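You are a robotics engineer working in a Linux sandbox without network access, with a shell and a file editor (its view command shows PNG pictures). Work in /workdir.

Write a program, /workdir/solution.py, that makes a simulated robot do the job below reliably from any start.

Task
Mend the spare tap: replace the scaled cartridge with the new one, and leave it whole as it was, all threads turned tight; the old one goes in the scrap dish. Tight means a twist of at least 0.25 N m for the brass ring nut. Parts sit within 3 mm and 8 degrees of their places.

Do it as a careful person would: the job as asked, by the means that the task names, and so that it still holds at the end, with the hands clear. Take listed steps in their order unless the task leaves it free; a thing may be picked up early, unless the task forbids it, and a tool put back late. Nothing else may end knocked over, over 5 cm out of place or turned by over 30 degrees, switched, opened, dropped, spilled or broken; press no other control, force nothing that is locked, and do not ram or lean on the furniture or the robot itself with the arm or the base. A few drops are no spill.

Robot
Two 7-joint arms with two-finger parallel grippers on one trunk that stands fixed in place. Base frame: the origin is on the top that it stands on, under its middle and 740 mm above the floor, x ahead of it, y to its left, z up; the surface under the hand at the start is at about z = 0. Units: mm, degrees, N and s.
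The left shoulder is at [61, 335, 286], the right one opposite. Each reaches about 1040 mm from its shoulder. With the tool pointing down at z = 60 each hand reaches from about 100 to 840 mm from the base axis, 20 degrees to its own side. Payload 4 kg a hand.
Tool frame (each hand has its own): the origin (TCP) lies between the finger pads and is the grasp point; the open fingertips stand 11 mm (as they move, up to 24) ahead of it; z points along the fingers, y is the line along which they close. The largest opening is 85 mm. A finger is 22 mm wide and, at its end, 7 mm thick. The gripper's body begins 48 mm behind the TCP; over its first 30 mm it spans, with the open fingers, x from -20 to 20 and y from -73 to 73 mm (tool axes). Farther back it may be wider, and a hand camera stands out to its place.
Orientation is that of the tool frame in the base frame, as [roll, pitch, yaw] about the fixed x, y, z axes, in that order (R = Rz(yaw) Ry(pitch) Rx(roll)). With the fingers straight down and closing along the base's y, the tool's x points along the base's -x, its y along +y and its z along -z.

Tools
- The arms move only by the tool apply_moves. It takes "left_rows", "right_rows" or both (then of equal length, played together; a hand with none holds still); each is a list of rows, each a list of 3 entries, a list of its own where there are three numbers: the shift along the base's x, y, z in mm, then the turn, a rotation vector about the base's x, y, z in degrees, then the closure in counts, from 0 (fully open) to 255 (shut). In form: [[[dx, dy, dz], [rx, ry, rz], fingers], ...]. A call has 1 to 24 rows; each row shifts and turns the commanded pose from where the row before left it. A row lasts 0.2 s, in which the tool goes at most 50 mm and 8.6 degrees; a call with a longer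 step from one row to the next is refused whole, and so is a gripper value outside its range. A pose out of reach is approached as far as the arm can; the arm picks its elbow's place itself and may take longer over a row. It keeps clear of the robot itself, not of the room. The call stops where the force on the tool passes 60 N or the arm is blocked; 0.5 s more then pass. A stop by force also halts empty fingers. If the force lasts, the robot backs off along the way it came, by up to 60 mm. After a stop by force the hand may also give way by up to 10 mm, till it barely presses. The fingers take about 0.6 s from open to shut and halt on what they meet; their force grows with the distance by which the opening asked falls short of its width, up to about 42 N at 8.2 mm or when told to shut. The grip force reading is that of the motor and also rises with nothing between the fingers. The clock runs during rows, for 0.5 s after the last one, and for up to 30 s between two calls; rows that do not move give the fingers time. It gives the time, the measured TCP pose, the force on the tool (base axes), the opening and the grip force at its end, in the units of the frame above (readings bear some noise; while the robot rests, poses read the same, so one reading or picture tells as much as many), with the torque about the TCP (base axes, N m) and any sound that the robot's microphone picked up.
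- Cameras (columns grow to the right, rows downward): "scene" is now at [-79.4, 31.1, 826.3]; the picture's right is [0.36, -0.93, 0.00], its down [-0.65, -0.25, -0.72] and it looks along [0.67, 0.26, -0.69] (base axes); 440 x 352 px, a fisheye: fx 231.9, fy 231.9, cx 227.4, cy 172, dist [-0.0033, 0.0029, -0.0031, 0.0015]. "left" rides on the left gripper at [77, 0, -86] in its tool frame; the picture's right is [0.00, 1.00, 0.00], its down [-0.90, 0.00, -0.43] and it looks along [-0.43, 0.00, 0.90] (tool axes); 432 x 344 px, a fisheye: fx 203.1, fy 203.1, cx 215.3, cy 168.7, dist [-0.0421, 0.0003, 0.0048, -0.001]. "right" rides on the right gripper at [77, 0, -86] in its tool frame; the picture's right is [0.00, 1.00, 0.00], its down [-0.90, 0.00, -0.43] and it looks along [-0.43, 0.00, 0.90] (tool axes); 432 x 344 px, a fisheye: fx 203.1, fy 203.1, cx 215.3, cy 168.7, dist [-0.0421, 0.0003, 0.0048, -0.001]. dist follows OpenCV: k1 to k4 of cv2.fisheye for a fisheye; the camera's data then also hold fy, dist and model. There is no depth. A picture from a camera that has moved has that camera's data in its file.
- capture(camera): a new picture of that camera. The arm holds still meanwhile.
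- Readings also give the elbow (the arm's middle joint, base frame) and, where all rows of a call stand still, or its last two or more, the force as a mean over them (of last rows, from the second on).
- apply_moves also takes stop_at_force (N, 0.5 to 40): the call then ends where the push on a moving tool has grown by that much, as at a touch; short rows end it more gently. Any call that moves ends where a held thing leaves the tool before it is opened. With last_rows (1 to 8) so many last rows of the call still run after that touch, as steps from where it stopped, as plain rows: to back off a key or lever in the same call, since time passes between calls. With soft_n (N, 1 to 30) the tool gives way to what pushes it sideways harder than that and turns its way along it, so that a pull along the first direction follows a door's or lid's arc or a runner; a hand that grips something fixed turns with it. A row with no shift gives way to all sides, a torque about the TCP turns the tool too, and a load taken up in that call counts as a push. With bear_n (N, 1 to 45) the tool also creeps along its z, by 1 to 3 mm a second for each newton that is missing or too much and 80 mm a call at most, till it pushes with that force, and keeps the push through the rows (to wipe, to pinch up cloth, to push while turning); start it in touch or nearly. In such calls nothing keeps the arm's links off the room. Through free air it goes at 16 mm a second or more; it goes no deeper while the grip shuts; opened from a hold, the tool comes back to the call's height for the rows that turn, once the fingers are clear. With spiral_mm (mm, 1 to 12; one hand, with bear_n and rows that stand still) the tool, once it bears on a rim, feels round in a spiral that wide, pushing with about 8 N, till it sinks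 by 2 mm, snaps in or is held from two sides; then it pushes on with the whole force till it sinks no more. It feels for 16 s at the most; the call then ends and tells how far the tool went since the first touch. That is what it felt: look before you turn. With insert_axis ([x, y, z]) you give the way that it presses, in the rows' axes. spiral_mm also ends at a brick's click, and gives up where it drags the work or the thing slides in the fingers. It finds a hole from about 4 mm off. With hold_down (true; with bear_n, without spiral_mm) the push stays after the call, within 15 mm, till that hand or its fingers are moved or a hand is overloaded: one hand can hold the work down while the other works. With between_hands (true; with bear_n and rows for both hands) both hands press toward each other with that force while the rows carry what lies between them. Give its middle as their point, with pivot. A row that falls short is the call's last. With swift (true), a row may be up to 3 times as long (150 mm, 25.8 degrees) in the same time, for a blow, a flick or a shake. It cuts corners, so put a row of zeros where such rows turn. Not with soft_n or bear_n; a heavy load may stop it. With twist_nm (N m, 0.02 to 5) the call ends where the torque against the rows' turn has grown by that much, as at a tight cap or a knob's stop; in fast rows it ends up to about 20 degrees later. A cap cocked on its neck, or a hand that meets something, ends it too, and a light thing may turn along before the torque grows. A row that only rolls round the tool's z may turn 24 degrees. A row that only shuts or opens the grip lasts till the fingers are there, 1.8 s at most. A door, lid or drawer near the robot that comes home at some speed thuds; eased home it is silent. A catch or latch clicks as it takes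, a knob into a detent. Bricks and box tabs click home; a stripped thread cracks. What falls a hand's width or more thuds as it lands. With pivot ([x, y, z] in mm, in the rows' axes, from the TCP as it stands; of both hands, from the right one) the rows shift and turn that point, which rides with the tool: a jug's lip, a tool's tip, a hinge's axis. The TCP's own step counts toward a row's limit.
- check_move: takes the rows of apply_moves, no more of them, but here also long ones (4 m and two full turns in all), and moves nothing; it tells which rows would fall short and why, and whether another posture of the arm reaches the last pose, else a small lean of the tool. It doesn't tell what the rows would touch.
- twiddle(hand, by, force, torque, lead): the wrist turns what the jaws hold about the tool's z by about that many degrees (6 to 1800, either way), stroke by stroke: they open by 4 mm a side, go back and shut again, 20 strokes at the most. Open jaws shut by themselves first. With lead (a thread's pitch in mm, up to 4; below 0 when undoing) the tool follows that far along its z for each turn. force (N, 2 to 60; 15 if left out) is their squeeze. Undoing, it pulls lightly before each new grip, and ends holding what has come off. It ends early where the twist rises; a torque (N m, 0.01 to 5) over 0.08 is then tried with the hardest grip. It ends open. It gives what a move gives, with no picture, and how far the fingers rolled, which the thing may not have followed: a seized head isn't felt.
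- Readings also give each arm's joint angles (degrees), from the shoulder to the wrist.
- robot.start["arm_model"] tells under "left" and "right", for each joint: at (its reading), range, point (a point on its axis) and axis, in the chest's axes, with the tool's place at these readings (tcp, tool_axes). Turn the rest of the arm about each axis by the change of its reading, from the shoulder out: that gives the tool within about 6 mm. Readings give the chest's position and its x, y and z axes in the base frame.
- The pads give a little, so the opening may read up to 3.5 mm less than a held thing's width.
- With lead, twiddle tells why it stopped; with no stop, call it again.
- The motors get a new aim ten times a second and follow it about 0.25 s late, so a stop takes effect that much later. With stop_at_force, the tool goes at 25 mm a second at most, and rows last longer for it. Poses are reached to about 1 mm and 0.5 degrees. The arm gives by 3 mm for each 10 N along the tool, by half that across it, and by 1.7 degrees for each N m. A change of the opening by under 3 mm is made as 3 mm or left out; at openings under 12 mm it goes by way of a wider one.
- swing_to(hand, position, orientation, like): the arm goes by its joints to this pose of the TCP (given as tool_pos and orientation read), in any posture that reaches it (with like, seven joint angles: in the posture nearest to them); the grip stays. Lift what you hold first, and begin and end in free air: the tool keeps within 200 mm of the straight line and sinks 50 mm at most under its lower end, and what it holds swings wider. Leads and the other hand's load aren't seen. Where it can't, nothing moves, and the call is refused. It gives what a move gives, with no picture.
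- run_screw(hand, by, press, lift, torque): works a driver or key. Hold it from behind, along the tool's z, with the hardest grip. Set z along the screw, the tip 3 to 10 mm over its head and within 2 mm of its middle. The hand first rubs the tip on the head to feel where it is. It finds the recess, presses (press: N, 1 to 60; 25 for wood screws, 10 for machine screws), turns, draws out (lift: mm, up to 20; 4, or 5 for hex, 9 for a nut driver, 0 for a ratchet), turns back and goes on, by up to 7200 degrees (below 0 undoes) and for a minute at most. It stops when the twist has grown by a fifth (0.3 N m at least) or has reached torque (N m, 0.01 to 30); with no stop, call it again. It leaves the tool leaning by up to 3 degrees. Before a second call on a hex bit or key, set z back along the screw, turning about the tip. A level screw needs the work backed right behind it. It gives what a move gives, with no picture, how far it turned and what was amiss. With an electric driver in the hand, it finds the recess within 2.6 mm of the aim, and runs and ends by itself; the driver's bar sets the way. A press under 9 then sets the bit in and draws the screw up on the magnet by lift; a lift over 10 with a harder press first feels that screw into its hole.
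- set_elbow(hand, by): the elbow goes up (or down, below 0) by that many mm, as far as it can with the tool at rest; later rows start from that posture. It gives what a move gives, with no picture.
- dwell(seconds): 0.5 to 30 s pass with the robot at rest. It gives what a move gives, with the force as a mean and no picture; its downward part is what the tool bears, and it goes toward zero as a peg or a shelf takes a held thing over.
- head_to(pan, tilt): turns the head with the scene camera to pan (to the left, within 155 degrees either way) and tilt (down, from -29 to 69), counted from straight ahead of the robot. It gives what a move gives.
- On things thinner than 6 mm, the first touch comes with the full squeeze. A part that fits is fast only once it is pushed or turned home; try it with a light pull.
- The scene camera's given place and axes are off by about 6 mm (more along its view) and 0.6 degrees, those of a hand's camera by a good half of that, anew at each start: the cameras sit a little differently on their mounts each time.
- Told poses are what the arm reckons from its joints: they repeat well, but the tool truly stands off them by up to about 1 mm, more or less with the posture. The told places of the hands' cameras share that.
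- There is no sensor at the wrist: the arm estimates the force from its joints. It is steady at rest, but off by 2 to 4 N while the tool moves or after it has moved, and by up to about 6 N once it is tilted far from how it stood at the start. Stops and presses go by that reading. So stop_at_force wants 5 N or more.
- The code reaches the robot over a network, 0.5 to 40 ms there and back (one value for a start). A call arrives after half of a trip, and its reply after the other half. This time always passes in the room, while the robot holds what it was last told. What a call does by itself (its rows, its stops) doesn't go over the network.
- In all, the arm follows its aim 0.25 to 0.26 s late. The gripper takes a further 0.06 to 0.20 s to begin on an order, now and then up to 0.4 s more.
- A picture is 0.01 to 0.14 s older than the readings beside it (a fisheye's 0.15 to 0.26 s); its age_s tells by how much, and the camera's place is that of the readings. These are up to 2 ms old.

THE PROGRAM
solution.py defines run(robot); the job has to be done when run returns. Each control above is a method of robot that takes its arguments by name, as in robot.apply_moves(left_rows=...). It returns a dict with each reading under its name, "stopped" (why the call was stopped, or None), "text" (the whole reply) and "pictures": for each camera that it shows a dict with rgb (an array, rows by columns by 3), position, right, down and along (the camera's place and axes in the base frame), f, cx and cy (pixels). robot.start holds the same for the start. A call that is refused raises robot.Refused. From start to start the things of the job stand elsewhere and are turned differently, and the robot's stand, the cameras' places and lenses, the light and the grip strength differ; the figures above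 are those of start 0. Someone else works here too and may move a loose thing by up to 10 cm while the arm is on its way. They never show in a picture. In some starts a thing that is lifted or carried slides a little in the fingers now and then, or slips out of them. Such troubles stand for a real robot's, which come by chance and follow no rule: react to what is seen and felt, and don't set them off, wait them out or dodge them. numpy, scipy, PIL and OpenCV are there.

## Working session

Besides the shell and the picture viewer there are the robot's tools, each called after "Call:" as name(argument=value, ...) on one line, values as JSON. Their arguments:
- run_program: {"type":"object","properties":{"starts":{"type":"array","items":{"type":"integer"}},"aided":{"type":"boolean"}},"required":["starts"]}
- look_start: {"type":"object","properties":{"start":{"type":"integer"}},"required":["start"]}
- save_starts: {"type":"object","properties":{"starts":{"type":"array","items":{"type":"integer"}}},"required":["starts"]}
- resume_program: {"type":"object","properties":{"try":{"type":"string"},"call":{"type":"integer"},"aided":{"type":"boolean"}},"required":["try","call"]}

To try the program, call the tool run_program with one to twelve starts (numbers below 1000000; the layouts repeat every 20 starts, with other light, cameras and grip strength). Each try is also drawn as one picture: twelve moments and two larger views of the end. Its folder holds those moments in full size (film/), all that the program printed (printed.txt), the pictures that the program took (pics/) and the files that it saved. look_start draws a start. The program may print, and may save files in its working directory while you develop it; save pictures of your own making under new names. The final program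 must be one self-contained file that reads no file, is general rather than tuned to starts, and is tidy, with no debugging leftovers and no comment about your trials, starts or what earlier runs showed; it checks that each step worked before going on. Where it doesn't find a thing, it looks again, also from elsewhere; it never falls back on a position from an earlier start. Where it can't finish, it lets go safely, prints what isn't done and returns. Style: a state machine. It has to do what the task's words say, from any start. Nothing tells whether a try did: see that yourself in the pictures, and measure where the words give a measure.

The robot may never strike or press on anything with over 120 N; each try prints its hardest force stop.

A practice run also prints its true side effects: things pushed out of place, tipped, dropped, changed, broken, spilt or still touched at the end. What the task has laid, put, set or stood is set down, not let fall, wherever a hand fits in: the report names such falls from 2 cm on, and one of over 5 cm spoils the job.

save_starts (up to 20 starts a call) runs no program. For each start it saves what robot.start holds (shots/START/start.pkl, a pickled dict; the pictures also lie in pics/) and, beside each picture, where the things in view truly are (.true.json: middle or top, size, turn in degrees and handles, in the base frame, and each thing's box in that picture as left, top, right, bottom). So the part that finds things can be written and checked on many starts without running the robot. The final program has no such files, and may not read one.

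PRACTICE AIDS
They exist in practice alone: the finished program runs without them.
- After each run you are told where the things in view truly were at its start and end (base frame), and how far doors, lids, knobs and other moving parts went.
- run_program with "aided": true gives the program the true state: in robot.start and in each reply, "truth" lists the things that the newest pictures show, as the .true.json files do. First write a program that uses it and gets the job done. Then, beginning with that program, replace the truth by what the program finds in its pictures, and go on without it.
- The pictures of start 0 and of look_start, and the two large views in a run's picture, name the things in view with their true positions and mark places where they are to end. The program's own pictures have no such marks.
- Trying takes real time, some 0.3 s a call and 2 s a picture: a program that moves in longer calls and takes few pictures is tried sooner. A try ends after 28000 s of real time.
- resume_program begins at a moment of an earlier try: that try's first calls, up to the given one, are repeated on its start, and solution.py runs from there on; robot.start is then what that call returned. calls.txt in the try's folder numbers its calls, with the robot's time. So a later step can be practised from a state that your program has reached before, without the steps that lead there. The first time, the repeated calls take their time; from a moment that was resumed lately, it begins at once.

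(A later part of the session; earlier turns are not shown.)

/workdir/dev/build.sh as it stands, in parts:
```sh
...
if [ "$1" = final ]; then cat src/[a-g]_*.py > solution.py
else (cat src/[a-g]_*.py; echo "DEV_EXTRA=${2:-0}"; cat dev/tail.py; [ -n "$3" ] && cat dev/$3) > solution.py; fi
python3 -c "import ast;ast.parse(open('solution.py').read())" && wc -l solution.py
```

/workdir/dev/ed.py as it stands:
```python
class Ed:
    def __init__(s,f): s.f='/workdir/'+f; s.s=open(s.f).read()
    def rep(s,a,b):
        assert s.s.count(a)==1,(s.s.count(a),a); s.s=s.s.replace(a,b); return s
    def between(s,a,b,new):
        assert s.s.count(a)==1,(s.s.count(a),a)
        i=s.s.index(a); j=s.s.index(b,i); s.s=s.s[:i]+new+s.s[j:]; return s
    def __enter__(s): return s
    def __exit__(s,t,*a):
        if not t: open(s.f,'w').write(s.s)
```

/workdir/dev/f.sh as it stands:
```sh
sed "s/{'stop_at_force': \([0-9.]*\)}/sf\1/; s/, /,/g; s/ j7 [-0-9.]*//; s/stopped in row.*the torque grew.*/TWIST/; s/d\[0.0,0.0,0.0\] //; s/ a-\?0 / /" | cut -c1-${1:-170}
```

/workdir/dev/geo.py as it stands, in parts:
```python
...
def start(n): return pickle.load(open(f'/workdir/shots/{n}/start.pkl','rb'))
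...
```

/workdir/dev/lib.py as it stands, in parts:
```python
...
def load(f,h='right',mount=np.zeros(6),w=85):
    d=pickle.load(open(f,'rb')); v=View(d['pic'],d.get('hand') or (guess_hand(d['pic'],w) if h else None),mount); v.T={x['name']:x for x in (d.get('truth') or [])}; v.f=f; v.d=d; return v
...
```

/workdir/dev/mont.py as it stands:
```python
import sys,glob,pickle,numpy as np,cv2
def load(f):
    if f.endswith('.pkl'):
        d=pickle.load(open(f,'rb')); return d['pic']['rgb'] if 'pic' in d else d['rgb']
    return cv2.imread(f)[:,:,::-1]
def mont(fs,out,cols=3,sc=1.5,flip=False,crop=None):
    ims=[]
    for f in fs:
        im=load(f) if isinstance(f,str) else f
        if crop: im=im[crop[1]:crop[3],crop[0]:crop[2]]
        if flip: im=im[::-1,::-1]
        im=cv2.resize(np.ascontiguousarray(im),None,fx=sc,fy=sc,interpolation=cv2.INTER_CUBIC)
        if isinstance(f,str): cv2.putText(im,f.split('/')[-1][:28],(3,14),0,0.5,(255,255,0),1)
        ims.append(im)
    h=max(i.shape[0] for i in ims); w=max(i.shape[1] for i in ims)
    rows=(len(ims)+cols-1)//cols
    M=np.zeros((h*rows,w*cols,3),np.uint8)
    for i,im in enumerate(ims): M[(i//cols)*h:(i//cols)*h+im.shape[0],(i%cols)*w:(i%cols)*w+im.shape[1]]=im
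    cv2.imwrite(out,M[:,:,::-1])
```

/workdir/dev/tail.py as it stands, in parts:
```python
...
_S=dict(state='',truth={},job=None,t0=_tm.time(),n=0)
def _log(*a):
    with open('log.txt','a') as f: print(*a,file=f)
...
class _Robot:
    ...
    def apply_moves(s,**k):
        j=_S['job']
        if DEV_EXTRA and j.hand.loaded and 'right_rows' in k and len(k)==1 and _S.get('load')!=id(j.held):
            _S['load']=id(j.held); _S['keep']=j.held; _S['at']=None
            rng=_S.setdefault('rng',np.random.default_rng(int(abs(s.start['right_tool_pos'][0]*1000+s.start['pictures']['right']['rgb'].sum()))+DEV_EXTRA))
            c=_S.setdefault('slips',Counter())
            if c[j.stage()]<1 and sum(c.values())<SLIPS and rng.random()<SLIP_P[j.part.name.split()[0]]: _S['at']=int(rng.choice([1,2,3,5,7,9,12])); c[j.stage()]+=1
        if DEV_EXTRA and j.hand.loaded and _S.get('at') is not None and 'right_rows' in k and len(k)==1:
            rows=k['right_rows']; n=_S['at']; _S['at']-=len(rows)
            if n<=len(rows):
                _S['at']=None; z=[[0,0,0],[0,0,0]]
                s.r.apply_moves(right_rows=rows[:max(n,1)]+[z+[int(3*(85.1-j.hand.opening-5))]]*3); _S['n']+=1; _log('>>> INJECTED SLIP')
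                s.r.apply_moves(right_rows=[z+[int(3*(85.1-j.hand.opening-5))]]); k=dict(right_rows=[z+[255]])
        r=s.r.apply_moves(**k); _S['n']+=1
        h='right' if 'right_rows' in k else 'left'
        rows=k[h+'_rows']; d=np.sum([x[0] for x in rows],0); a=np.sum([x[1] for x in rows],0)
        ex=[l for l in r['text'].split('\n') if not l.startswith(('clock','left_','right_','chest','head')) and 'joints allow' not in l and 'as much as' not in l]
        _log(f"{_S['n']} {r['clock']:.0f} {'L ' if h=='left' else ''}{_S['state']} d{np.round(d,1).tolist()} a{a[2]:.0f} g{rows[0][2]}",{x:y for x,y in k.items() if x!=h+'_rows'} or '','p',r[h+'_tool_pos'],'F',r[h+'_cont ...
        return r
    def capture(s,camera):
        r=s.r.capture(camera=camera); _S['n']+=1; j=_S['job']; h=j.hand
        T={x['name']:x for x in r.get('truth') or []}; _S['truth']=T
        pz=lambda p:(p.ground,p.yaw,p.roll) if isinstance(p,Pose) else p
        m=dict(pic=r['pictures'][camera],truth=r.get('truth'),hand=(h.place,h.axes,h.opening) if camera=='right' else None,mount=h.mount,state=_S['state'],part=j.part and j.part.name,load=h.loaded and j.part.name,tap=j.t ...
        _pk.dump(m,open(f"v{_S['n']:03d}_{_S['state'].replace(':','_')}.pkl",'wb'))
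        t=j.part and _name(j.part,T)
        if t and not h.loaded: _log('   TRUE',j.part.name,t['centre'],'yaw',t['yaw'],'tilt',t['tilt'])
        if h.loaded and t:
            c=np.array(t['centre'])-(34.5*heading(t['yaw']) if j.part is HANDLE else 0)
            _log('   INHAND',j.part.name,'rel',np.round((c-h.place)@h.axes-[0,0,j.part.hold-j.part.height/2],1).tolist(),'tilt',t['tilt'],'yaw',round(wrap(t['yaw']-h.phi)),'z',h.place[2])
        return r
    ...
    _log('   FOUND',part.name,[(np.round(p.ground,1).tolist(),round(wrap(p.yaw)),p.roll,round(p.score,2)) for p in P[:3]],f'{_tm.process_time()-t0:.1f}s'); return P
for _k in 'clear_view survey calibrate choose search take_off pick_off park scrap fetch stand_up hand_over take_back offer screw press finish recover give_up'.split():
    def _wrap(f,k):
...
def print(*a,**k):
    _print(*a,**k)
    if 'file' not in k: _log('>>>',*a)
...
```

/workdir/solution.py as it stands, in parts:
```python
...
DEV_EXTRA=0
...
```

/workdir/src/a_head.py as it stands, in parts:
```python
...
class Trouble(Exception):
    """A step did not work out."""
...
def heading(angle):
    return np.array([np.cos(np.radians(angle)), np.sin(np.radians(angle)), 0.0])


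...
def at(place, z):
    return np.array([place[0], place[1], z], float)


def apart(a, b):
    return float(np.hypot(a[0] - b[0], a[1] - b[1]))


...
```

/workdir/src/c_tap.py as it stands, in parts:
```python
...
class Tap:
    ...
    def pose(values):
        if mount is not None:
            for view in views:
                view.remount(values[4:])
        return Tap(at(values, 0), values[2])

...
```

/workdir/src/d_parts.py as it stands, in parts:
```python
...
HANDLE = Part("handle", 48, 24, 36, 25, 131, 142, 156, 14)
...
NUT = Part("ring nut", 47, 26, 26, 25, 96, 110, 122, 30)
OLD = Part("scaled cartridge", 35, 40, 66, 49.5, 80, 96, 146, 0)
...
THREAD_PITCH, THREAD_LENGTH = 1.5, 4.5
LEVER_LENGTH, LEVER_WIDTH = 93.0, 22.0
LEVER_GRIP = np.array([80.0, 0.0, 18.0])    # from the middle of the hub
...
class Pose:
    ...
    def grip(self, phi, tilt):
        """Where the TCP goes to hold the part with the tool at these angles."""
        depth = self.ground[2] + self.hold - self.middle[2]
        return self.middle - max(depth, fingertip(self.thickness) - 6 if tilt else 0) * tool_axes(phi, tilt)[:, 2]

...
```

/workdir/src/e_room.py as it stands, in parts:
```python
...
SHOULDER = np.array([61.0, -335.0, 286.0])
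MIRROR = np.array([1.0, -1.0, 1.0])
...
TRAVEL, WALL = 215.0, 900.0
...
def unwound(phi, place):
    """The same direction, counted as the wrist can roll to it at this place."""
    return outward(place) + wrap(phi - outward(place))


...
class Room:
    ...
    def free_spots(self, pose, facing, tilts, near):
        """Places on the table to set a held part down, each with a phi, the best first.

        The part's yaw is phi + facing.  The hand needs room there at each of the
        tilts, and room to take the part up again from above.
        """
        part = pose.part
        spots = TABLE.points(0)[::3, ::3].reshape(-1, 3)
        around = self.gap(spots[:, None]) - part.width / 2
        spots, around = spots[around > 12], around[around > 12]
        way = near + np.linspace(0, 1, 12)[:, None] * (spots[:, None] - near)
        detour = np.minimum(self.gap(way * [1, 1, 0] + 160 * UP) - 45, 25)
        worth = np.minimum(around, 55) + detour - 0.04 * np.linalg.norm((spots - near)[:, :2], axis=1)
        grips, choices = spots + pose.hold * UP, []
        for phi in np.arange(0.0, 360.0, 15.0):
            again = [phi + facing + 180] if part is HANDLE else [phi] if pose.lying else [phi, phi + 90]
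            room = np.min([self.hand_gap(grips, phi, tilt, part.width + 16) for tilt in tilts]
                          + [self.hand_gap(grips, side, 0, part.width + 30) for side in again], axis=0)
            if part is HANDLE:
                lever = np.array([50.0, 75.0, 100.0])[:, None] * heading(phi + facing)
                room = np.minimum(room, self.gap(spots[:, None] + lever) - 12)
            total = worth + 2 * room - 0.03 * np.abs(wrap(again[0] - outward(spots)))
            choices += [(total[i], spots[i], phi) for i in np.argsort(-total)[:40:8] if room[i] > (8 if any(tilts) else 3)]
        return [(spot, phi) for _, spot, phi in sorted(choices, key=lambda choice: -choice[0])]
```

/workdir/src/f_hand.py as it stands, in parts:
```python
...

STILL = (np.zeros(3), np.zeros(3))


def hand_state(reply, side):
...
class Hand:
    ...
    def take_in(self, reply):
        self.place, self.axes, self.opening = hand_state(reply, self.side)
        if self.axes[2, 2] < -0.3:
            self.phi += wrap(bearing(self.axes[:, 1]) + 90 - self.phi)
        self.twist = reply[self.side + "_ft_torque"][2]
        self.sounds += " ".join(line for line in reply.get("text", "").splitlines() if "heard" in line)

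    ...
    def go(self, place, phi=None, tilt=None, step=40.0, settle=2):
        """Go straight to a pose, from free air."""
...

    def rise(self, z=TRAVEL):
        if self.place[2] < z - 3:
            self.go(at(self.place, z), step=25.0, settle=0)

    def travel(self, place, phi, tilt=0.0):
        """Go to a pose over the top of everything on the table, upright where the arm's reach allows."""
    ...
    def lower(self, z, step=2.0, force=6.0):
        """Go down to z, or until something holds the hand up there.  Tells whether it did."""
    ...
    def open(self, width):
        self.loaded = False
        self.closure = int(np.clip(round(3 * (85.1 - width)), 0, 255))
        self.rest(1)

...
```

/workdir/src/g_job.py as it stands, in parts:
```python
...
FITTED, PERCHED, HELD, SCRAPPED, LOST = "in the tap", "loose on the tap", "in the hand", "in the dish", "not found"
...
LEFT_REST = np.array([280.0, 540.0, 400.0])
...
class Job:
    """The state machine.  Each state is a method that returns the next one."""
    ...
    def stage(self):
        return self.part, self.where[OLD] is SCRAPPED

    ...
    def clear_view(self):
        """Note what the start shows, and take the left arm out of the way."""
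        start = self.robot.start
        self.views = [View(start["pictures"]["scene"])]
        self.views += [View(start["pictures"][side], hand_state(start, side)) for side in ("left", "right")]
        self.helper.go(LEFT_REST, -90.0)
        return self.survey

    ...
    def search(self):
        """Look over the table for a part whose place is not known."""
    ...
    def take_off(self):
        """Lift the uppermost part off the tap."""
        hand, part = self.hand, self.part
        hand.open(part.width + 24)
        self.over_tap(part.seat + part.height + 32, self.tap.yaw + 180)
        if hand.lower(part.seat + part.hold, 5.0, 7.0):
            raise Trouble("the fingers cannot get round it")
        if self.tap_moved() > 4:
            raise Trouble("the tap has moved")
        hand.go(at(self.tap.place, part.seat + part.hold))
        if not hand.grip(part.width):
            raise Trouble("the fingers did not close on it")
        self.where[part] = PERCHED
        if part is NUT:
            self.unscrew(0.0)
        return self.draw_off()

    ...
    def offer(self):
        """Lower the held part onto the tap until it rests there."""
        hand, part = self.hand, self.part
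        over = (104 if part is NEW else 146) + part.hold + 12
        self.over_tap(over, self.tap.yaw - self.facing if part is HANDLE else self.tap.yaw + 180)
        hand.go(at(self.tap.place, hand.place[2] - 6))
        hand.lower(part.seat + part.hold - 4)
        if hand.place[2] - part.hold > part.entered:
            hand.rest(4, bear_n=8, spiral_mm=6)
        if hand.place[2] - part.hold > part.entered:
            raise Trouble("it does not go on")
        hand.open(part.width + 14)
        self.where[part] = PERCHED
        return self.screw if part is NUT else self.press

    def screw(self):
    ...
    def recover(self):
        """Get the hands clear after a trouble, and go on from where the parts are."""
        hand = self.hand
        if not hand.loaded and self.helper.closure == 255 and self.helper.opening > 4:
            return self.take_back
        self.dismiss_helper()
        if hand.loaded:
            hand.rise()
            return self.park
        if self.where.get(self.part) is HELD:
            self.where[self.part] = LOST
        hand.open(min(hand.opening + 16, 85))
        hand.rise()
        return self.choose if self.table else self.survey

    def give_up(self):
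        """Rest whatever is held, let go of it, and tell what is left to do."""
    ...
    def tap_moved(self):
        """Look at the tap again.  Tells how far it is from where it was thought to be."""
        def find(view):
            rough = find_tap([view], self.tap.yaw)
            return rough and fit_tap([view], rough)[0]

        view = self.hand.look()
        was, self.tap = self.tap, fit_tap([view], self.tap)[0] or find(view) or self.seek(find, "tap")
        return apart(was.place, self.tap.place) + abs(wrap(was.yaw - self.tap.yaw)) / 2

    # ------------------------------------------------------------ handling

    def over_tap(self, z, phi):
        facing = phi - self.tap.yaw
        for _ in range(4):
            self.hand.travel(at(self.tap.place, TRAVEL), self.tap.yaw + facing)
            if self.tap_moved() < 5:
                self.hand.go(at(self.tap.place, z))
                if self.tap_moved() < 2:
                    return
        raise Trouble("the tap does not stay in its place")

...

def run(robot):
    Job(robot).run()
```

```bash
cd /workdir/runs && grep -n -B12 -A3 -m1 "out of reach$" 025_start101/log.txt | bash ../dev/f.sh 230; tail -62 025_start101/log.txt | bash ../dev/f.sh 200
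```

```text
214-203   CHECK right hand would fall short: row 2,3,4,5,6,7,8,9 (row 2: joint 1 at its end (1 is at the shoulder); short by 74.0 mm and 18.0 degrees; another posture of the arm reaches the last pose)
215-204   CHECK right hand would fall short: row 2,3,4,5,6,7,8,9 (row 2: joint 1 at its end (1 is at the shoulder); short by 53.0 mm and 1.0 degrees; another posture of the arm reaches the last pose)
216-205   CHECK right hand would fall short: row 2,3,4,5,6,7,8,9 (row 2: joint 1 at its end (1 is at the shoulder); short by 74.0 mm and 20.0 degrees; another posture of the arm reaches the last pose)
217-206   CHECK right hand would fall short: row 2,3,4,5,6,7,8,9 (row 2: joint 1 at its end (1 is at the shoulder); short by 51.0 mm and 4.0 degrees; another posture of the arm reaches the last pose)
218-207   CHECK right hand would fall short: row 2,3,4,5,6,7,8,9 (row 2: joint 1 at its end (1 is at the shoulder); short by 77.0 mm and 24.0 degrees; another posture of the arm reaches the last pose)
219-208   CHECK right hand would fall short: row 2,3,4,5,6,7,8,9 (row 2: joint 1 at its end (1 is at the shoulder); short by 48.0 mm and 5.0 degrees; another posture of the arm reaches the last pose)
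220-209   CHECK right hand would fall short: row 2,3,4,5,6,7,8,9 (row 2: joint 1 at its end (1 is at the shoulder); short by 78.0 mm and 25.0 degrees; another posture of the arm reaches the last pose)
221-210   CHECK right hand would fall short: row 2,3,4,5,6,7,8,9 (row 2: joint 1 at its end (1 is at the shoulder); short by 44.0 mm and 5.0 degrees; another posture of the arm reaches the last pose)
222-211   CHECK right hand would fall short: row 2,3,4,5,6,7,8,9 (row 2: joint 1 at its end (1 is at the shoulder); short by 78.0 mm and 29.0 degrees; another posture of the arm reaches the last pose)
223-212   CHECK right hand would fall short: row 2,3,4,5,6,7,8,9 (row 2: joint 1 at its end (1 is at the shoulder); short by 44.0 mm and 7.0 degrees; another posture of the arm reaches the last pose)
224-213   CHECK right hand would fall short: row 2,3,4,5,6,7,8,9 (row 2: joint 1 at its end (1 is at the shoulder); short by 78.0 mm and 30.0 degrees; another posture of the arm reaches the last pose)
225-214   CHECK right hand would fall short: row 2,3,4,5,6,7,8,9 (row 2: joint 1 at its end (1 is at the shoulder); short by 49.0 mm and 6.0 degrees; another posture of the arm reaches the last pose)
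226:>>> fetch (new cartridge): it is out of reach
227-215 305 recover:new g56  p [292.3,-312.8,214.9] F [-0.3,0.5,-0.6] Tz -0.02 w 66.3  
228-216 306 search:new g0  p [292.3,-312.8,214.8] F [-0.3,0.5,-0.6] Tz -0.02 w 85.2  
229-217 307 search:new g0  p [292.3,-312.8,215.0] F [-1.7,-0.3,-0.2] Tz 0.04 w 85.2  
   FOUND handle [([212.0,101.2,0.0],-134,0,0.66),([212.0,100.6,0.0],-135,180,0.49),([189.5,76.6,0.0],-136,180,0.39)] 0.4s
416 640 fetch:handle d[0.1,1.4,-134.3] a1 g21  p [211.7,101.7,80.7] F [2.0,0.5,0.6] Tz 0.0 w 78.4  
   TRUE handle [188.0,76.0,18.0] yaw -135.0 tilt 0
   FOUND handle [([212.0,101.8,0.0],-135,0,0.88),([211.4,101.8,0.0],-134,180,0.59),([166.5,54.8,0.0],-140,270,0.46)] 0.4s
418 642 fetch:handle d[0.3,0.1,0.0] a-1 g21  p [211.7,101.8,80.9] F [0.2,-0.7,-0.3] Tz 0.04 w 78.4  
419 645 fetch:handle d[0.0,0.0,-55.9] g21 sf7.0 p [211.9,102.1,24.1] F [-0.1,-0.3,0.9] Tz 0.02 w 78.4  
   TRUE handle [188.0,76.0,18.0] yaw -135.0 tilt 0
   FOUND handle [([212.6,102.5,0.0],-135,0,0.66),([211.4,102.5,0.0],-135,180,0.57),([219.5,106.9,0.0],-155,270,0.44)] 0.5s
421 647 fetch:handle g255  p [212.2,101.9,24.3] F [-0.2,-0.3,0.7] Tz 0.05 w 48.0  
>>> INJECTED SLIP
423 652 fetch:handle d[0,0,0] g255  p [212.0,102.0,143.0] F [-0.3,1.4,1.2] Tz -0.03 w 0.0  
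>>> fetch (handle): the part slipped out of the fingers
424 653 recover:handle g207  p [212.0,102.0,143.0] F [-0.3,1.4,1.2] Tz -0.03 w 16.1  
425 654 recover:handle d[0.0,0.0,72.0] g207  p [211.9,101.9,216.0] F [-0.3,0.4,1.4] Tz 0.02 w 16.1  
426 655 search:handle g0  p [211.9,102.0,215.7] F [-0.6,0.3,1.5] Tz 0.08 w 85.2  
427 660 search:handle d[38.1,-102.0,134.3] a125 g0  p [249.7,-0.2,349.8] F [1.0,0.9,0.8] Tz -0.04 w 85.2  
   TRUE handle [179.0,73.0,18.0] yaw -143.0 tilt 0
   FOUND handle [([206.7,93.8,0.0],-144,180,0.41),([208.0,94.5,0.0],-142,0,0.39),([216.4,91.1,0.0],93,90,0.37)] 0.4s
429 662 search:handle d[80.3,190.2,-19.8] g0  p [329.9,190.2,329.8] F [0.2,1.6,0.3] Tz -0.03 w 85.2  
   TRUE handle [179.0,73.0,18.0] yaw -143.0 tilt 0
   FOUND handle [([93.3,-251.1,0.0],-90,270,0.47),([91.0,-273.0,0.0],-170,180,0.45),([48.5,13.3,0.0],125,180,0.42)] 0.5s
431 668 search:handle d[0.1,-190.2,0.2] a-160 g0  p [329.3,1.3,329.6] F [0.9,0.1,0.5] Tz -0.06 w 85.2  
   TRUE handle [179.0,73.0,18.0] yaw -143.0 tilt 0
   FOUND handle [([208.0,93.2,0.0],-144,0,0.68),([206.7,90.8,0.0],-152,180,0.61),([209.0,94.0,0.0],-133,90,0.49)] 0.4s
434 670 fetch:handle g21  p [329.4,1.3,329.5] F [0.8,0.1,0.5] Tz -0.06 w 78.4  
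435 672 fetch:handle d[-121.4,91.9,-114.5] a26 g21  p [207.4,93.5,215.9] F [-0.3,-1.0,2.6] Tz 0.05 w 78.4  
   TRUE handle [179.0,73.0,18.0] yaw -143.0 tilt 0
   FOUND handle [([206.5,94.5,0.0],-143,0,0.73),([205.2,93.9,0.0],-142,180,0.59),([187.8,75.4,0.0],-148,180,0.4)] 0.4s
437 674 fetch:handle d[-0.9,1.0,-134.9] a1 g21  p [207.2,93.4,80.5] F [-1.0,0.5,-0.1] Tz 0.02 w 78.4  
   TRUE handle [179.0,73.0,18.0] yaw -143.0 tilt 0
   FOUND handle [([206.7,94.8,0.0],-144,0,0.88),([206.1,94.8,0.0],-142,180,0.6),([155.7,55.9,0.0],-152,270,0.46)] 0.4s
439 676 fetch:handle d[-0.5,1.4,0.0] a-1 g21  p [207.2,95.2,80.6] F [0.1,1.6,1.8] Tz -0.01 w 78.4  
440 678 fetch:handle d[0.0,0.0,-55.6] g21 sf7.0 p [206.9,95.0,24.8] F [-1.0,0.6,1.2] Tz -0.02 w 78.4  
   TRUE handle [179.0,73.0,18.0] yaw -143.0 tilt 0
   FOUND handle [([207.7,95.7,0.0],-143,0,0.67),([206.6,95.1,0.0],-143,180,0.58),([303.4,127.5,8.0],-10,180,0.46)] 0.4s
442 680 fetch:handle g255  p [206.9,95.1,25.3] F [-0.3,-0.4,2.8] Tz 0.02 w 48.0  
443 683 fetch:handle d[0.0,0.0,189.7] g255  p [206.5,95.1,215.8] F [1.5,1.4,0.6] Tz -0.05 w 47.7  
444 686 offer:handle d[54.6,-137.9,-0.8] a85 g255  p [261.1,-43.3,213.9] F [0.2,0.2,-1.6] Tz 0.03 w 47.7  
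   INHAND handle rel [-2.4,-0.2,3.9] tilt 5 yaw -174 z 213.9
   TAP moved 1.32 [262.1,-42.0] [1.1,2.0]
446 687 offer:handle d[1.0,1.3,-30.9] g255  p [261.5,-41.7,182.9] F [0.4,-2.0,0.2] Tz 0.06 w 47.7  
   INHAND handle rel [-2.7,-0.8,3.9] tilt 5 yaw -174 z 182.9
   TAP moved 1.37 [261.2,-43.1] [0.3,0.9]
448 688 offer:handle d[-0.3,-1.4,-6.0] g255  p [261.8,-43.1,177.0] F [0.4,0.0,0.7] Tz -0.03 w 47.7  
449 690 offer:handle d[0.0,0.0,-25.0] g255 sf6.0 p [261.0,-42.6,168.9] F [-0.8,0.5,-0.9] Tz 0.05 w 47.7 STOP 
450 692 offer:handle d[0.0,0.0,-16.9] g255 sf6.0 p [261.2,-42.8,169.1] F [0.1,0.7,1.3] Tz 0.1 w 47.7 STOP 
451 699 offer:handle g255 {'bear_n': 8,'spiral_mm': 6} p [259.5,-42.7,157.2] F [0.3,1.0,1.3] Tz 0.06 w 47.7 STOP ['the right tool went since the first touch: [-0.5,-0.1,-0.5]','stopped in row 4 (right
452 700 offer:handle g69  p [259.5,-42.7,157.2] F [-0.4,-0.2,1.4] Tz 0.06 w 62.0  
453 701 press:handle d[0.0,0.0,36.6] g69  p [259.0,-42.9,194.1] F [1.3,0.4,1.6] Tz -0.06 w 62.0  
454 702 press:handle g213  p [259.0,-42.9,194.0] F [1.4,0.4,1.6] Tz -0.06 w 13.6  
   TRUE handle [282.0,-71.0,150.0] yaw -52.0 tilt 0
   TAP moved 0.75 [261.1,-42.5] [0.1,1.5]
456 703 press:handle d[2.1,0.4,-4.2] g213  p [261.6,-42.5,189.9] F [-0.5,2.2,0.6] Tz 0.03 w 13.6  
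457 705 press:handle d[0.0,0.0,-16.1] g213 sf6.0 p [261.9,-42.7,181.4] F [-0.1,1.0,0.9] Tz 0.01 w 13.9 STOP 
458 706 press:handle d[0.0,0.0,-7.6] g213 sf6.0 p [261.7,-42.4,181.4] F [0.3,1.4,1.0] Tz 0.02 w 13.6 STOP 
459 709 press:handle g213 {'bear_n': 32} p [262.2,-42.2,180.1] F [-0.4,-4.6,31.2] Tz 0.04 w 14.3  ['heard: snap']
460 711 press:handle d[0.0,0.0,14.0] g213  p [261.7,-42.8,181.8] F [-0.3,2.7,-1.5] Tz 0.04 w 13.6  
461 712 press:handle d[0.0,0.0,33.2] g213  p [261.4,-42.6,215.7] F [-0.8,-0.2,2.1] Tz 0.02 w 13.6  
462 713 finish: g0  p [261.5,-42.6,215.4] F [-1.4,-0.4,1.9] Tz 0.05 w 85.2  
463 714 finish: d[-0.4,0.1,114.6] a1 g0  p [261.3,-41.9,329.9] F [-1.4,0.9,0.9] Tz -0.02 w 85.2  
>>> The tap is mended.
>>> real 990 calls 463
```

```bash
cd /workdir && python3 - <<'E'
import pickle
d=pickle.load(open('runs/025_start101/start.pkl','rb'))
for t in d['truth']: print(t)
m=d['arm_model']['right']
print({k:v for k,v in m.items() if k!='joints'} if isinstance(m,dict) else m)
for j in m.get('joints',[]): print(j)
E
ls runs/025_start101/film | tail -3
```

```text
{'name': 'spare mixer tap', 'centre': [279.0, -74.0, 52.0], 'size': [190.0, 140.0, 104.0], 'yaw': -59.0, 'tilt': 0, 'foot_top_z': [0.0, 104.0]}
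{'name': 'new cartridge', 'centre': [307.0, 182.0, 41.0], 'size': [35.0, 35.0, 66.0], 'yaw': -118.0, 'tilt': 0, 'foot_top_z': [8.0, 74.0]}
{'name': 'chrome dome cover', 'centre': [261.0, -44.0, 111.0], 'size': [52.0, 52.0, 38.0], 'yaw': -59.0, 'tilt': 0, 'foot_top_z': [92.0, 130.0]}
{'name': 'mixer handle', 'centre': [279.0, -74.0, 149.0], 'size': [117.0, 48.0, 36.0], 'yaw': -59.0, 'tilt': 0, 'foot_top_z': [131.0, 167.0]}
{'name': 'scrap dish', 'top': [292.0, -314.0, 4.0], 'size': [124.0, 104.0], 'yaw': -117.0}
{'name': 'scrap dish', 'centre': [292.0, -314.0, 13.0], 'size': [130.0, 110.0, 25.0], 'yaw': -117.0, 'tilt': 0, 'foot_top_z': [0.0, 25.0]}
{'name': 'spare tap leaflet', 'centre': [575.0, -144.0, 133.0], 'size': [420.0, 193.0, 265.0], 'yaw': -94.0, 'tilt': 0, 'foot_top_z': [0.0, 265.0]}
{'name': 'cartridge board', 'centre': [330.0, 160.0, 4.0], 'size': [120.0, 120.0, 8.0], 'yaw': -64.0, 'tilt': 0, 'foot_top_z': [0.0, 8.0]}
{'at': [118.42, -32.99, 66.93, 95.49, 30.39, 97.59, 129.09], 'range': [[-175.0, 175.0], [-126.0, 126.0], [-175.0, 175.0], [2.0, 145.0], [-175.0, 175.0], [-117.0, 117.0], [-175.0, 175.0]], 'point': [[60.0, -330.0, -128.3], [64.7, -327.4, 0.0], [124.9, -425.2, 176.5], [174.8, -522.8, 356.1], [300.6, -359.3, 386.9], [366.6, -277.6, 400.9], [366.6, -277.6, 233.4]], 'axis': [[0.0, 0.0, 1.0], [-0.8795, -0.476, 0.0], [-0.2592, 0.4789, -0.8387], [-0.7119, 0.4922, 0.501], [-0.6249, -0.7694, -0.1321], [-0.7762, 0.6305, -0.0005], [-0.0004, 0.0003, 1.0]], 'slides': [False, False, False, False, False, False, False], 'tcp': [366.6, -277.6, 91.4], 'tool_axes': [[-1.0, 0.0, -0.0004], [0.0, 1.0, -0.0003], [0.0004, -0.0003, -1.0]]}
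09_461s.png
10_645s.png
11_714s.png
```

View /workdir/runs/025_start101/film.png

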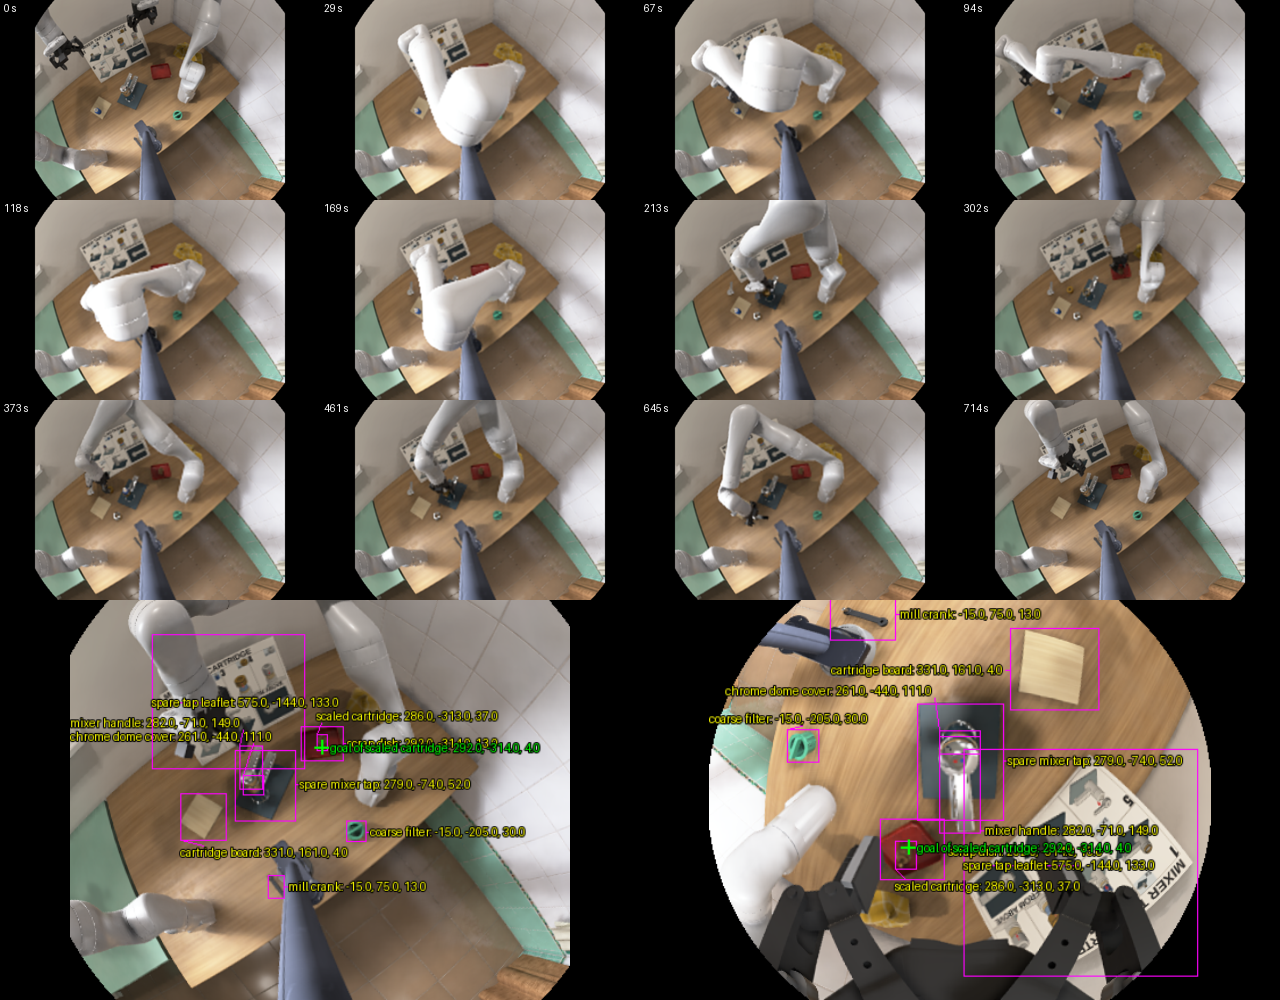

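```bash
cd /workdir && python3 - <<'E'
import sys; sys.path.insert(0,'dev')
from lib import *
for r in sorted(glob.glob('runs/02[456]_start*')):
    d=pickle.load(open(r+'/start.pkl','rb')); print(r[5:],np.round(d['right_joint angles']).tolist(),np.round(d['right_elbow']).tolist(),np.round(d['right_tool_pos']).tolist(),'L',np.round(d['left_joint angles']).tolist())
# leaflet rectified from best views
best=[]
for f in glob.glob('runs/026_start*/v*.pkl'):
    d=pickle.load(open(f,'rb')); t=[x for x in d['truth'] or [] if 'leaflet' in x['name']]
    if not t: continue
    c=np.array(t[0]['centre'],float); p=d['pic']; ray=c-[48,0,0]-np.array(p['position']); n=np.linalg.norm(ray)
    best.append((ray@np.array(p['along'])/n-n/2000,f))
best.sort(reverse=True); fs=[b[1] for b in best[:40:10]]; print(fs)
mont(fs,'pics/a.png',2,2.0,True)
E
```

```text
024_start101 [118.0, -33.0, 67.0, 96.0, 30.0, 98.0, 129.0] [175.0, -523.0, 642.0] [367.0, -278.0, 377.0] L [40.0, 11.0, 1.0, 73.0, -0.0, 95.0, 141.0]
024_start105 [-2.0, 18.0, -39.0, 81.0, 11.0, 85.0, 144.0] [186.0, -342.0, 687.0] [434.0, -152.0, 351.0] L [16.0, 2.0, -16.0, 89.0, 1.0, 88.0, 148.0]
024_start106 [28.0, -2.0, 1.0, 83.0, 0.0, 98.0, 152.0] [52.0, -340.0, 706.0] [325.0, -190.0, 442.0] L [-17.0, 16.0, -51.0, 87.0, 13.0, 83.0, 146.0]
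024_start107 [30.0, -1.0, 1.0, 87.0, 0.0, 94.0, 152.0] [56.0, -338.0, 707.0] [329.0, -183.0, 419.0] L [31.0, 6.0, -4.0, 78.0, 0.0, 95.0, 145.0]
024_start109 [16.0, 8.0, -22.0, 81.0, 3.0, 92.0, 142.0] [113.0, -321.0, 703.0] [356.0, -122.0, 406.0] L [35.0, 8.0, -2.0, 80.0, 0.0, 93.0, 144.0]
024_start110 [34.0, 6.0, -0.0, 75.0, 0.0, 99.0, 146.0] [99.0, -310.0, 704.0] [352.0, -130.0, 444.0] L [34.0, 2.0, 4.0, 79.0, -0.0, 100.0, 150.0]
024_start111 [15.0, 8.0, -24.0, 81.0, 3.0, 91.0, 141.0] [118.0, -320.0, 703.0] [358.0, -116.0, 399.0] L [30.0, -3.0, 3.0, 95.0, 0.0, 88.0, 153.0]
024_start112 [27.0, 0.0, -2.0, 84.0, 0.0, 96.0, 151.0] [63.0, -334.0, 707.0] [333.0, -175.0, 430.0] L [19.0, 8.0, -20.0, 85.0, 3.0, 88.0, 142.0]
024_start114 [23.0, 10.0, -18.0, 81.0, 3.0, 90.0, 140.0] [129.0, -307.0, 700.0] [363.0, -98.0, 389.0] L [-8.0, 14.0, -40.0, 81.0, 9.0, 88.0, 149.0]
024_start115 [33.0, 9.0, -4.0, 77.0, 1.0, 94.0, 143.0] [116.0, -300.0, 702.0] [361.0, -104.0, 414.0] L [26.0, -1.0, -2.0, 92.0, 0.0, 89.0, 152.0]
024_start117 [-43.0, 29.0, -78.0, 84.0, 29.0, 90.0, 146.0] [199.0, -473.0, 656.0] [458.0, -293.0, 351.0] L [23.0, 23.0, -17.0, 68.0, 6.0, 90.0, 142.0]
024_start119 [-17.0, 16.0, -50.0, 87.0, 12.0, 83.0, 146.0] [163.0, -369.0, 692.0] [419.0, -190.0, 343.0] L [2.0, 6.0, -16.0, 88.0, 2.0, 86.0, 162.0]
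025_start101 [118.0, -33.0, 67.0, 96.0, 30.0, 98.0, 129.0] [175.0, -523.0, 642.0] [367.0, -278.0, 377.0] L [40.0, 11.0, 1.0, 73.0, -0.0, 95.0, 141.0]
025_start109 [16.0, 8.0, -22.0, 81.0, 3.0, 92.0, 142.0] [113.0, -321.0, 703.0] [356.0, -122.0, 406.0] L [35.0, 8.0, -2.0, 80.0, 0.0, 93.0, 144.0]
025_start11 [-16.0, 19.0, -55.0, 81.0, 16.0, 88.0, 141.0] [187.0, -373.0, 685.0] [427.0, -171.0, 364.0] L [21.0, 1.0, -9.0, 88.0, 0.0, 91.0, 149.0]
025_start112 [27.0, 0.0, -2.0, 84.0, 0.0, 96.0, 151.0] [63.0, -334.0, 707.0] [333.0, -175.0, 430.0] L [19.0, 8.0, -20.0, 85.0, 3.0, 88.0, 142.0]
026_start16 [33.0, 11.0, -7.0, 80.0, 1.0, 90.0, 140.0] [128.0, -293.0, 699.0] [366.0, -87.0, 387.0] L [-12.0, 15.0, -44.0, 86.0, 10.0, 83.0, 148.0]
026_start18 [26.0, 23.0, -13.0, 60.0, 5.0, 98.0, 143.0] [210.0, -263.0, 673.0] [455.0, -70.0, 406.0] L [-54.0, 30.0, -87.0, 87.0, 30.0, 92.0, 148.0]
026_start200 [33.0, 5.0, -0.0, 77.0, 0.0, 98.0, 147.0] [94.0, -314.0, 705.0] [350.0, -137.0, 440.0] L [27.0, -2.0, -0.0, 84.0, 0.0, 98.0, 153.0]
026_start202 [30.0, 5.0, -4.0, 79.0, 0.0, 96.0, 146.0] [95.0, -316.0, 705.0] [350.0, -136.0, 430.0] L [25.0, -3.0, -1.0, 84.0, -0.0, 99.0, 154.0]
026_start203 [34.0, 6.0, -1.0, 80.0, 0.0, 94.0, 145.0] [102.0, -308.0, 704.0] [356.0, -123.0, 416.0] L [37.0, 1.0, 7.0, 79.0, -0.0, 99.0, 150.0]
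026_start204 [26.0, 13.0, -17.0, 82.0, 4.0, 86.0, 137.0] [145.0, -295.0, 697.0] [368.0, -74.0, 366.0] L [1.0, 2.0, -12.0, 90.0, 0.0, 88.0, 168.0]
026_start206 [14.0, 4.0, -19.0, 88.0, 1.0, 89.0, 147.0] [84.0, -330.0, 706.0] [344.0, -152.0, 391.0] L [3.0, 15.0, -29.0, 81.0, 8.0, 86.0, 148.0]
026_start207 [26.0, 0.0, -3.0, 82.0, 0.0, 98.0, 151.0] [65.0, -334.0, 707.0] [333.0, -176.0, 441.0] L [34.0, 3.0, 2.0, 79.0, -0.0, 98.0, 149.0]
026_start208 [36.0, 8.0, 0.0, 76.0, -0.0, 96.0, 144.0] [110.0, -300.0, 703.0] [359.0, -111.0, 425.0] L [-8.0, 18.0, -46.0, 80.0, 13.0, 87.0, 143.0]
026_start213 [30.0, 0.0, 1.0, 80.0, 0.0, 100.0, 151.0] [65.0, -333.0, 707.0] [332.0, -177.0, 451.0] L [11.0, 7.0, -26.0, 88.0, 3.0, 86.0, 143.0]
026_start214 [9.0, 6.0, -27.0, 82.0, 3.0, 93.0, 144.0] [100.0, -330.0, 705.0] [350.0, -139.0, 413.0] L [27.0, -1.0, -1.0, 82.0, 0.0, 99.0, 152.0]
026_start5 [30.0, 4.0, -3.0, 80.0, 0.0, 96.0, 147.0] [88.0, -320.0, 706.0] [346.0, -146.0, 431.0] L [24.0, -0.0, -5.0, 86.0, 0.0, 94.0, 151.0]
['runs/026_start203/v152_fetch_scaled.pkl', 'runs/026_start202/v217_search_scaled.pkl', 'runs/026_start213/v226_search_scaled.pkl', 'runs/026_start214/v218_search_scaled.pkl']
```

View /workdir/pics/a.png

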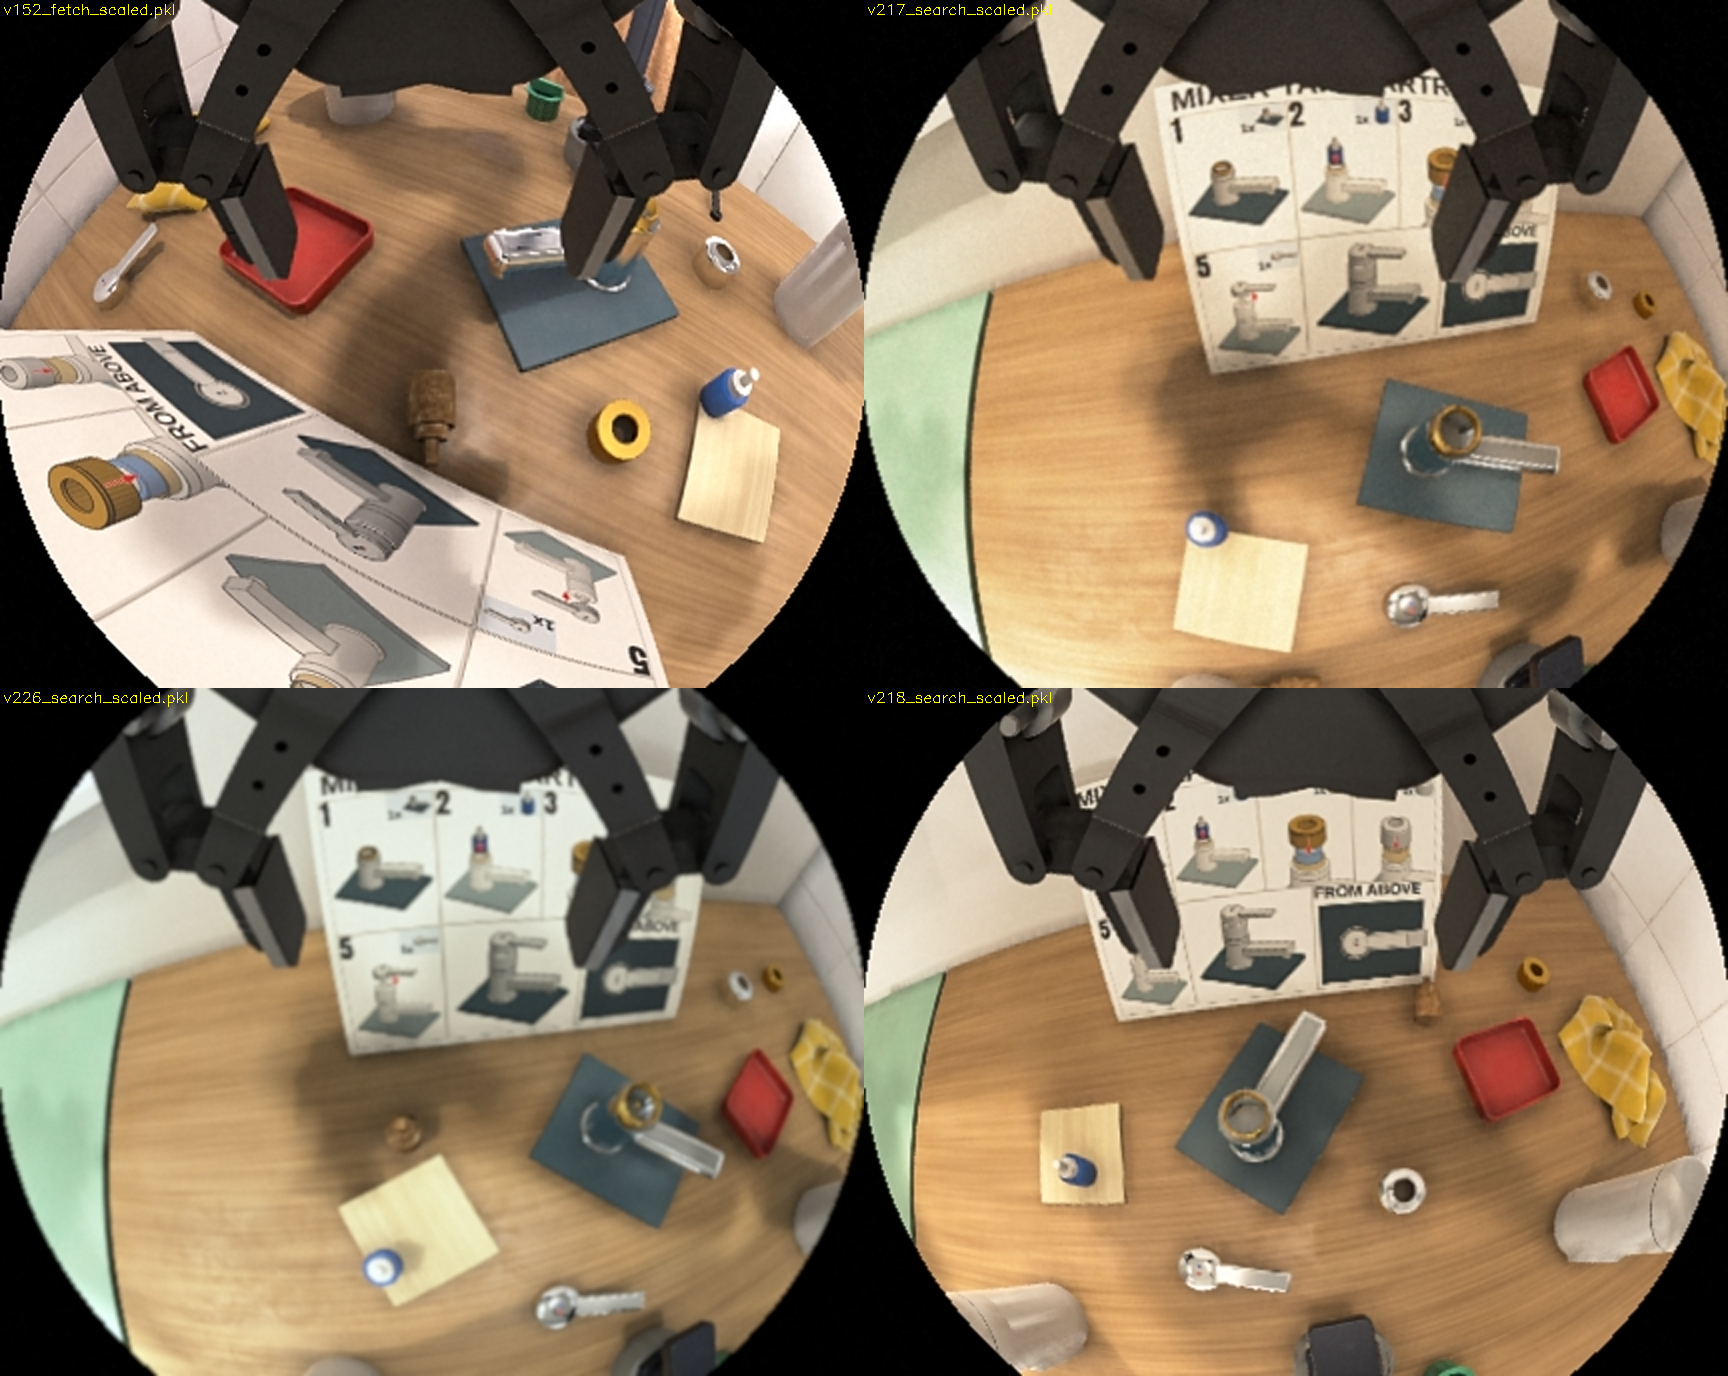

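```bash
cd /workdir && grep -h "L clear_view" runs/026_start{5,200,16}/log.txt | cut -c1-200; python3 - <<'E'
import sys; sys.path.insert(0,'dev')
from ed import Ed
with Ed('src/f_hand.py') as e:
    e.rep("STILL = (np.zeros(3), np.zeros(3))\n","""STILL = (np.zeros(3), np.zeros(3))
HOME, HOME_JOINTS = np.array([350.0, -135.0, 440.0]), [34, 6, 0, 76, 0, 98, 146]
""")
    e.rep("    def rise(self, z=TRAVEL):",'''    def go_home(self):
        """Swing high over the table into the posture from which all of it is best reached."""
        place, phi = (HOME, 180.0) if self.side == "right" else (HOME * MIRROR, -180.0)
        self.rise(350)
        with suppress(self.robot.Refused):
            reply = self.robot.swing_to(hand=self.side, position=place.tolist(), orientation=[180, 0, 180], like=HOME_JOINTS)
            self.phi, self.tilt = phi, 0.0
            self.take_in(reply)

    def rise(self, z=TRAVEL):''')
with Ed('src/g_job.py') as e:
    e.rep("""        self.helper.go(LEFT_REST, -90.0)
        return self.survey""","""        self.helper.go_home()
        self.helper.go(LEFT_REST, -90.0)
        self.hand.go_home()
        return self.survey""")
    e.rep("""        return self.screw if part is NUT else self.press
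""",'''        return self.screw if part is NUT else self.straighten if part is HANDLE else self.press

    def straighten(self):
        """Bring the lever over the spout, by shutting the fingers on it there."""
        hand = self.hand
        hand.open(85)
        hand.go(at(hand.place, LEVER_TOP + 28))
        self.check_tap()
        lever = self.tap.place + 70 * heading(self.tap.yaw)
        hand.go(at(lever, hand.place[2]), unwound(self.tap.yaw + 180, lever))
        if hand.lower(LEVER_TOP + 3, 5.0, 7.0) or not hand.grip(LEVER_WIDTH):
            raise Trouble("the lever is not over the spout")
        hand.open(LEVER_WIDTH + 16)
        hand.go(at(lever, LEVER_TOP + 32), settle=0)
        hand.go(at(self.tap.place, hand.place[2]), settle=0)
        return self.press
''')
    e.rep("""        if self.tap_moved() > 4:
            raise Trouble("the tap has moved")
        hand.go(at(self.tap.place, part.seat + part.hold))""","""        self.check_tap()
        hand.go(at(self.tap.place, part.seat + part.hold))""")
    e.rep("""        self.tap_moved()
        hand.go(at(self.tap.place, home + 10))""","""        self.check_tap()
        hand.go(at(self.tap.place, home + 10))""")
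    e.rep("""    # ------------------------------------------------------------ handling
""",'''    def check_tap(self):
        """Look at the tap from close by, and be back in the same place if that took a search."""
        hand = self.hand
        place, phi = hand.place, hand.phi
        if self.tap_moved() > 5:
            raise Trouble("the tap has moved")
        if np.linalg.norm(hand.place - place) > 5:
            hand.travel(place, phi)

    # ------------------------------------------------------------ handling
''')
    e.rep("""            if self.tap_moved() < 5:
                self.hand.go(at(self.tap.place, z))
                if self.tap_moved() < 2:
                    return""","""            if self.tap_moved() < 5 and apart(self.hand.place, self.tap.place) < 10:
                self.hand.go(at(self.tap.place, z))
                if self.tap_moved() < 2 and apart(self.hand.place, self.tap.place) < 10:
                    return""")
    e.rep("""        hand.open(min(hand.opening + 16, 85))
        hand.rise()
""","""        hand.open(min(hand.opening + 16, 85))
        hand.rise()
        if self.troubles[self.stage()] % 2 == 0:
            hand.go_home()
""")
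with Ed('src/d_parts.py') as e:
    e.rep("LEVER_LENGTH, LEVER_WIDTH = 93.0, 22.0","LEVER_LENGTH, LEVER_WIDTH, LEVER_TOP = 93.0, 22.0, 167.0")
with Ed('src/e_room.py') as e:
    e.rep("""        grips, choices = spots""","""        worth -= 0.3 * np.maximum(330 - np.linalg.norm((spots - SHOULDER * MIRROR)[:, :2], axis=1), 0)
        grips, choices = spots""")
with Ed('dev/tail.py') as e:
    e.rep("'j7',r[h+'_joint angles'][6]","'j',np.round(r[h+'_joint angles'])[[0,1,2,6]].astype(int).tolist()")
    e.rep("offer screw","offer straighten screw")
    e.rep("    def capture(s,camera):","""    def swing_to(s,**k):
        r=s.r.swing_to(**k); _S['n']+=1; h=k['hand']; _log(_S['n'],r['clock'],'SWING',h,r[h+'_tool_pos'],r[h+'_joint angles'],r['stopped']); return r
    def capture(s,camera):""")
    e.rep("def run(robot):","""if DEV_EXTRA:
    _lift=Job.lift
    def _lift2(self,pose,tilt=None):
        _lift(self,pose,tilt)
        if self.part is HANDLE and self.where[OLD] is SCRAPPED and _S['state'].startswith('fetch') and not pose.roll:
            e=float(np.random.default_rng().uniform(-18,18)); self.facing+=e; _log('>>> INJECTED YAW',e)
    Job.lift=_lift2
def run(robot):""")
E
sed -i 's/ j7 \[-0-9.\]\*\/\//XXXX/' dev/f.sh; cat dev/f.sh; dev/build.sh dev 1
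```

```text
1 4 L clear_view: d[-50.8, 360.8, -21.8] a90 g0  p [279.6, 540.8, 400.2] F [0.2, -0.5, -0.2] Tz 0.03 w 85.3 j7 132.8  
1 4 L clear_view: d[-42.7, 347.1, -41.0] a90 g0  p [279.9, 540.3, 399.5] F [1.3, -1.3, 0.8] Tz -0.02 w 85.0 j7 132.4  
1 4 L clear_view: d[-140.2, 354.2, 52.1] a90 g0  p [279.4, 538.9, 399.8] F [0.4, -1.2, -0.2] Tz -0.06 w 85.1 j7 134.2  
sed "s/{'stop_at_force': \([0-9.]*\)}/sf\1/; s/, /,/g; s/XXXX; s/stopped in row.*the torque grew.*/TWIST/; s/d\[0.0,0.0,0.0\] //; s/ a-\?0 / /" | cut -c1-${1:-170}
1579 solution.py
```

```bash
cd /workdir && sed -i 's/ s\/XXXX;//' dev/f.sh; cat dev/f.sh
```

```text
sed "s/{'stop_at_force': \([0-9.]*\)}/sf\1/; s/, /,/g; s/stopped in row.*the torque grew.*/TWIST/; s/d\[0.0,0.0,0.0\] //; s/ a-\?0 / /" | cut -c1-${1:-170}
```

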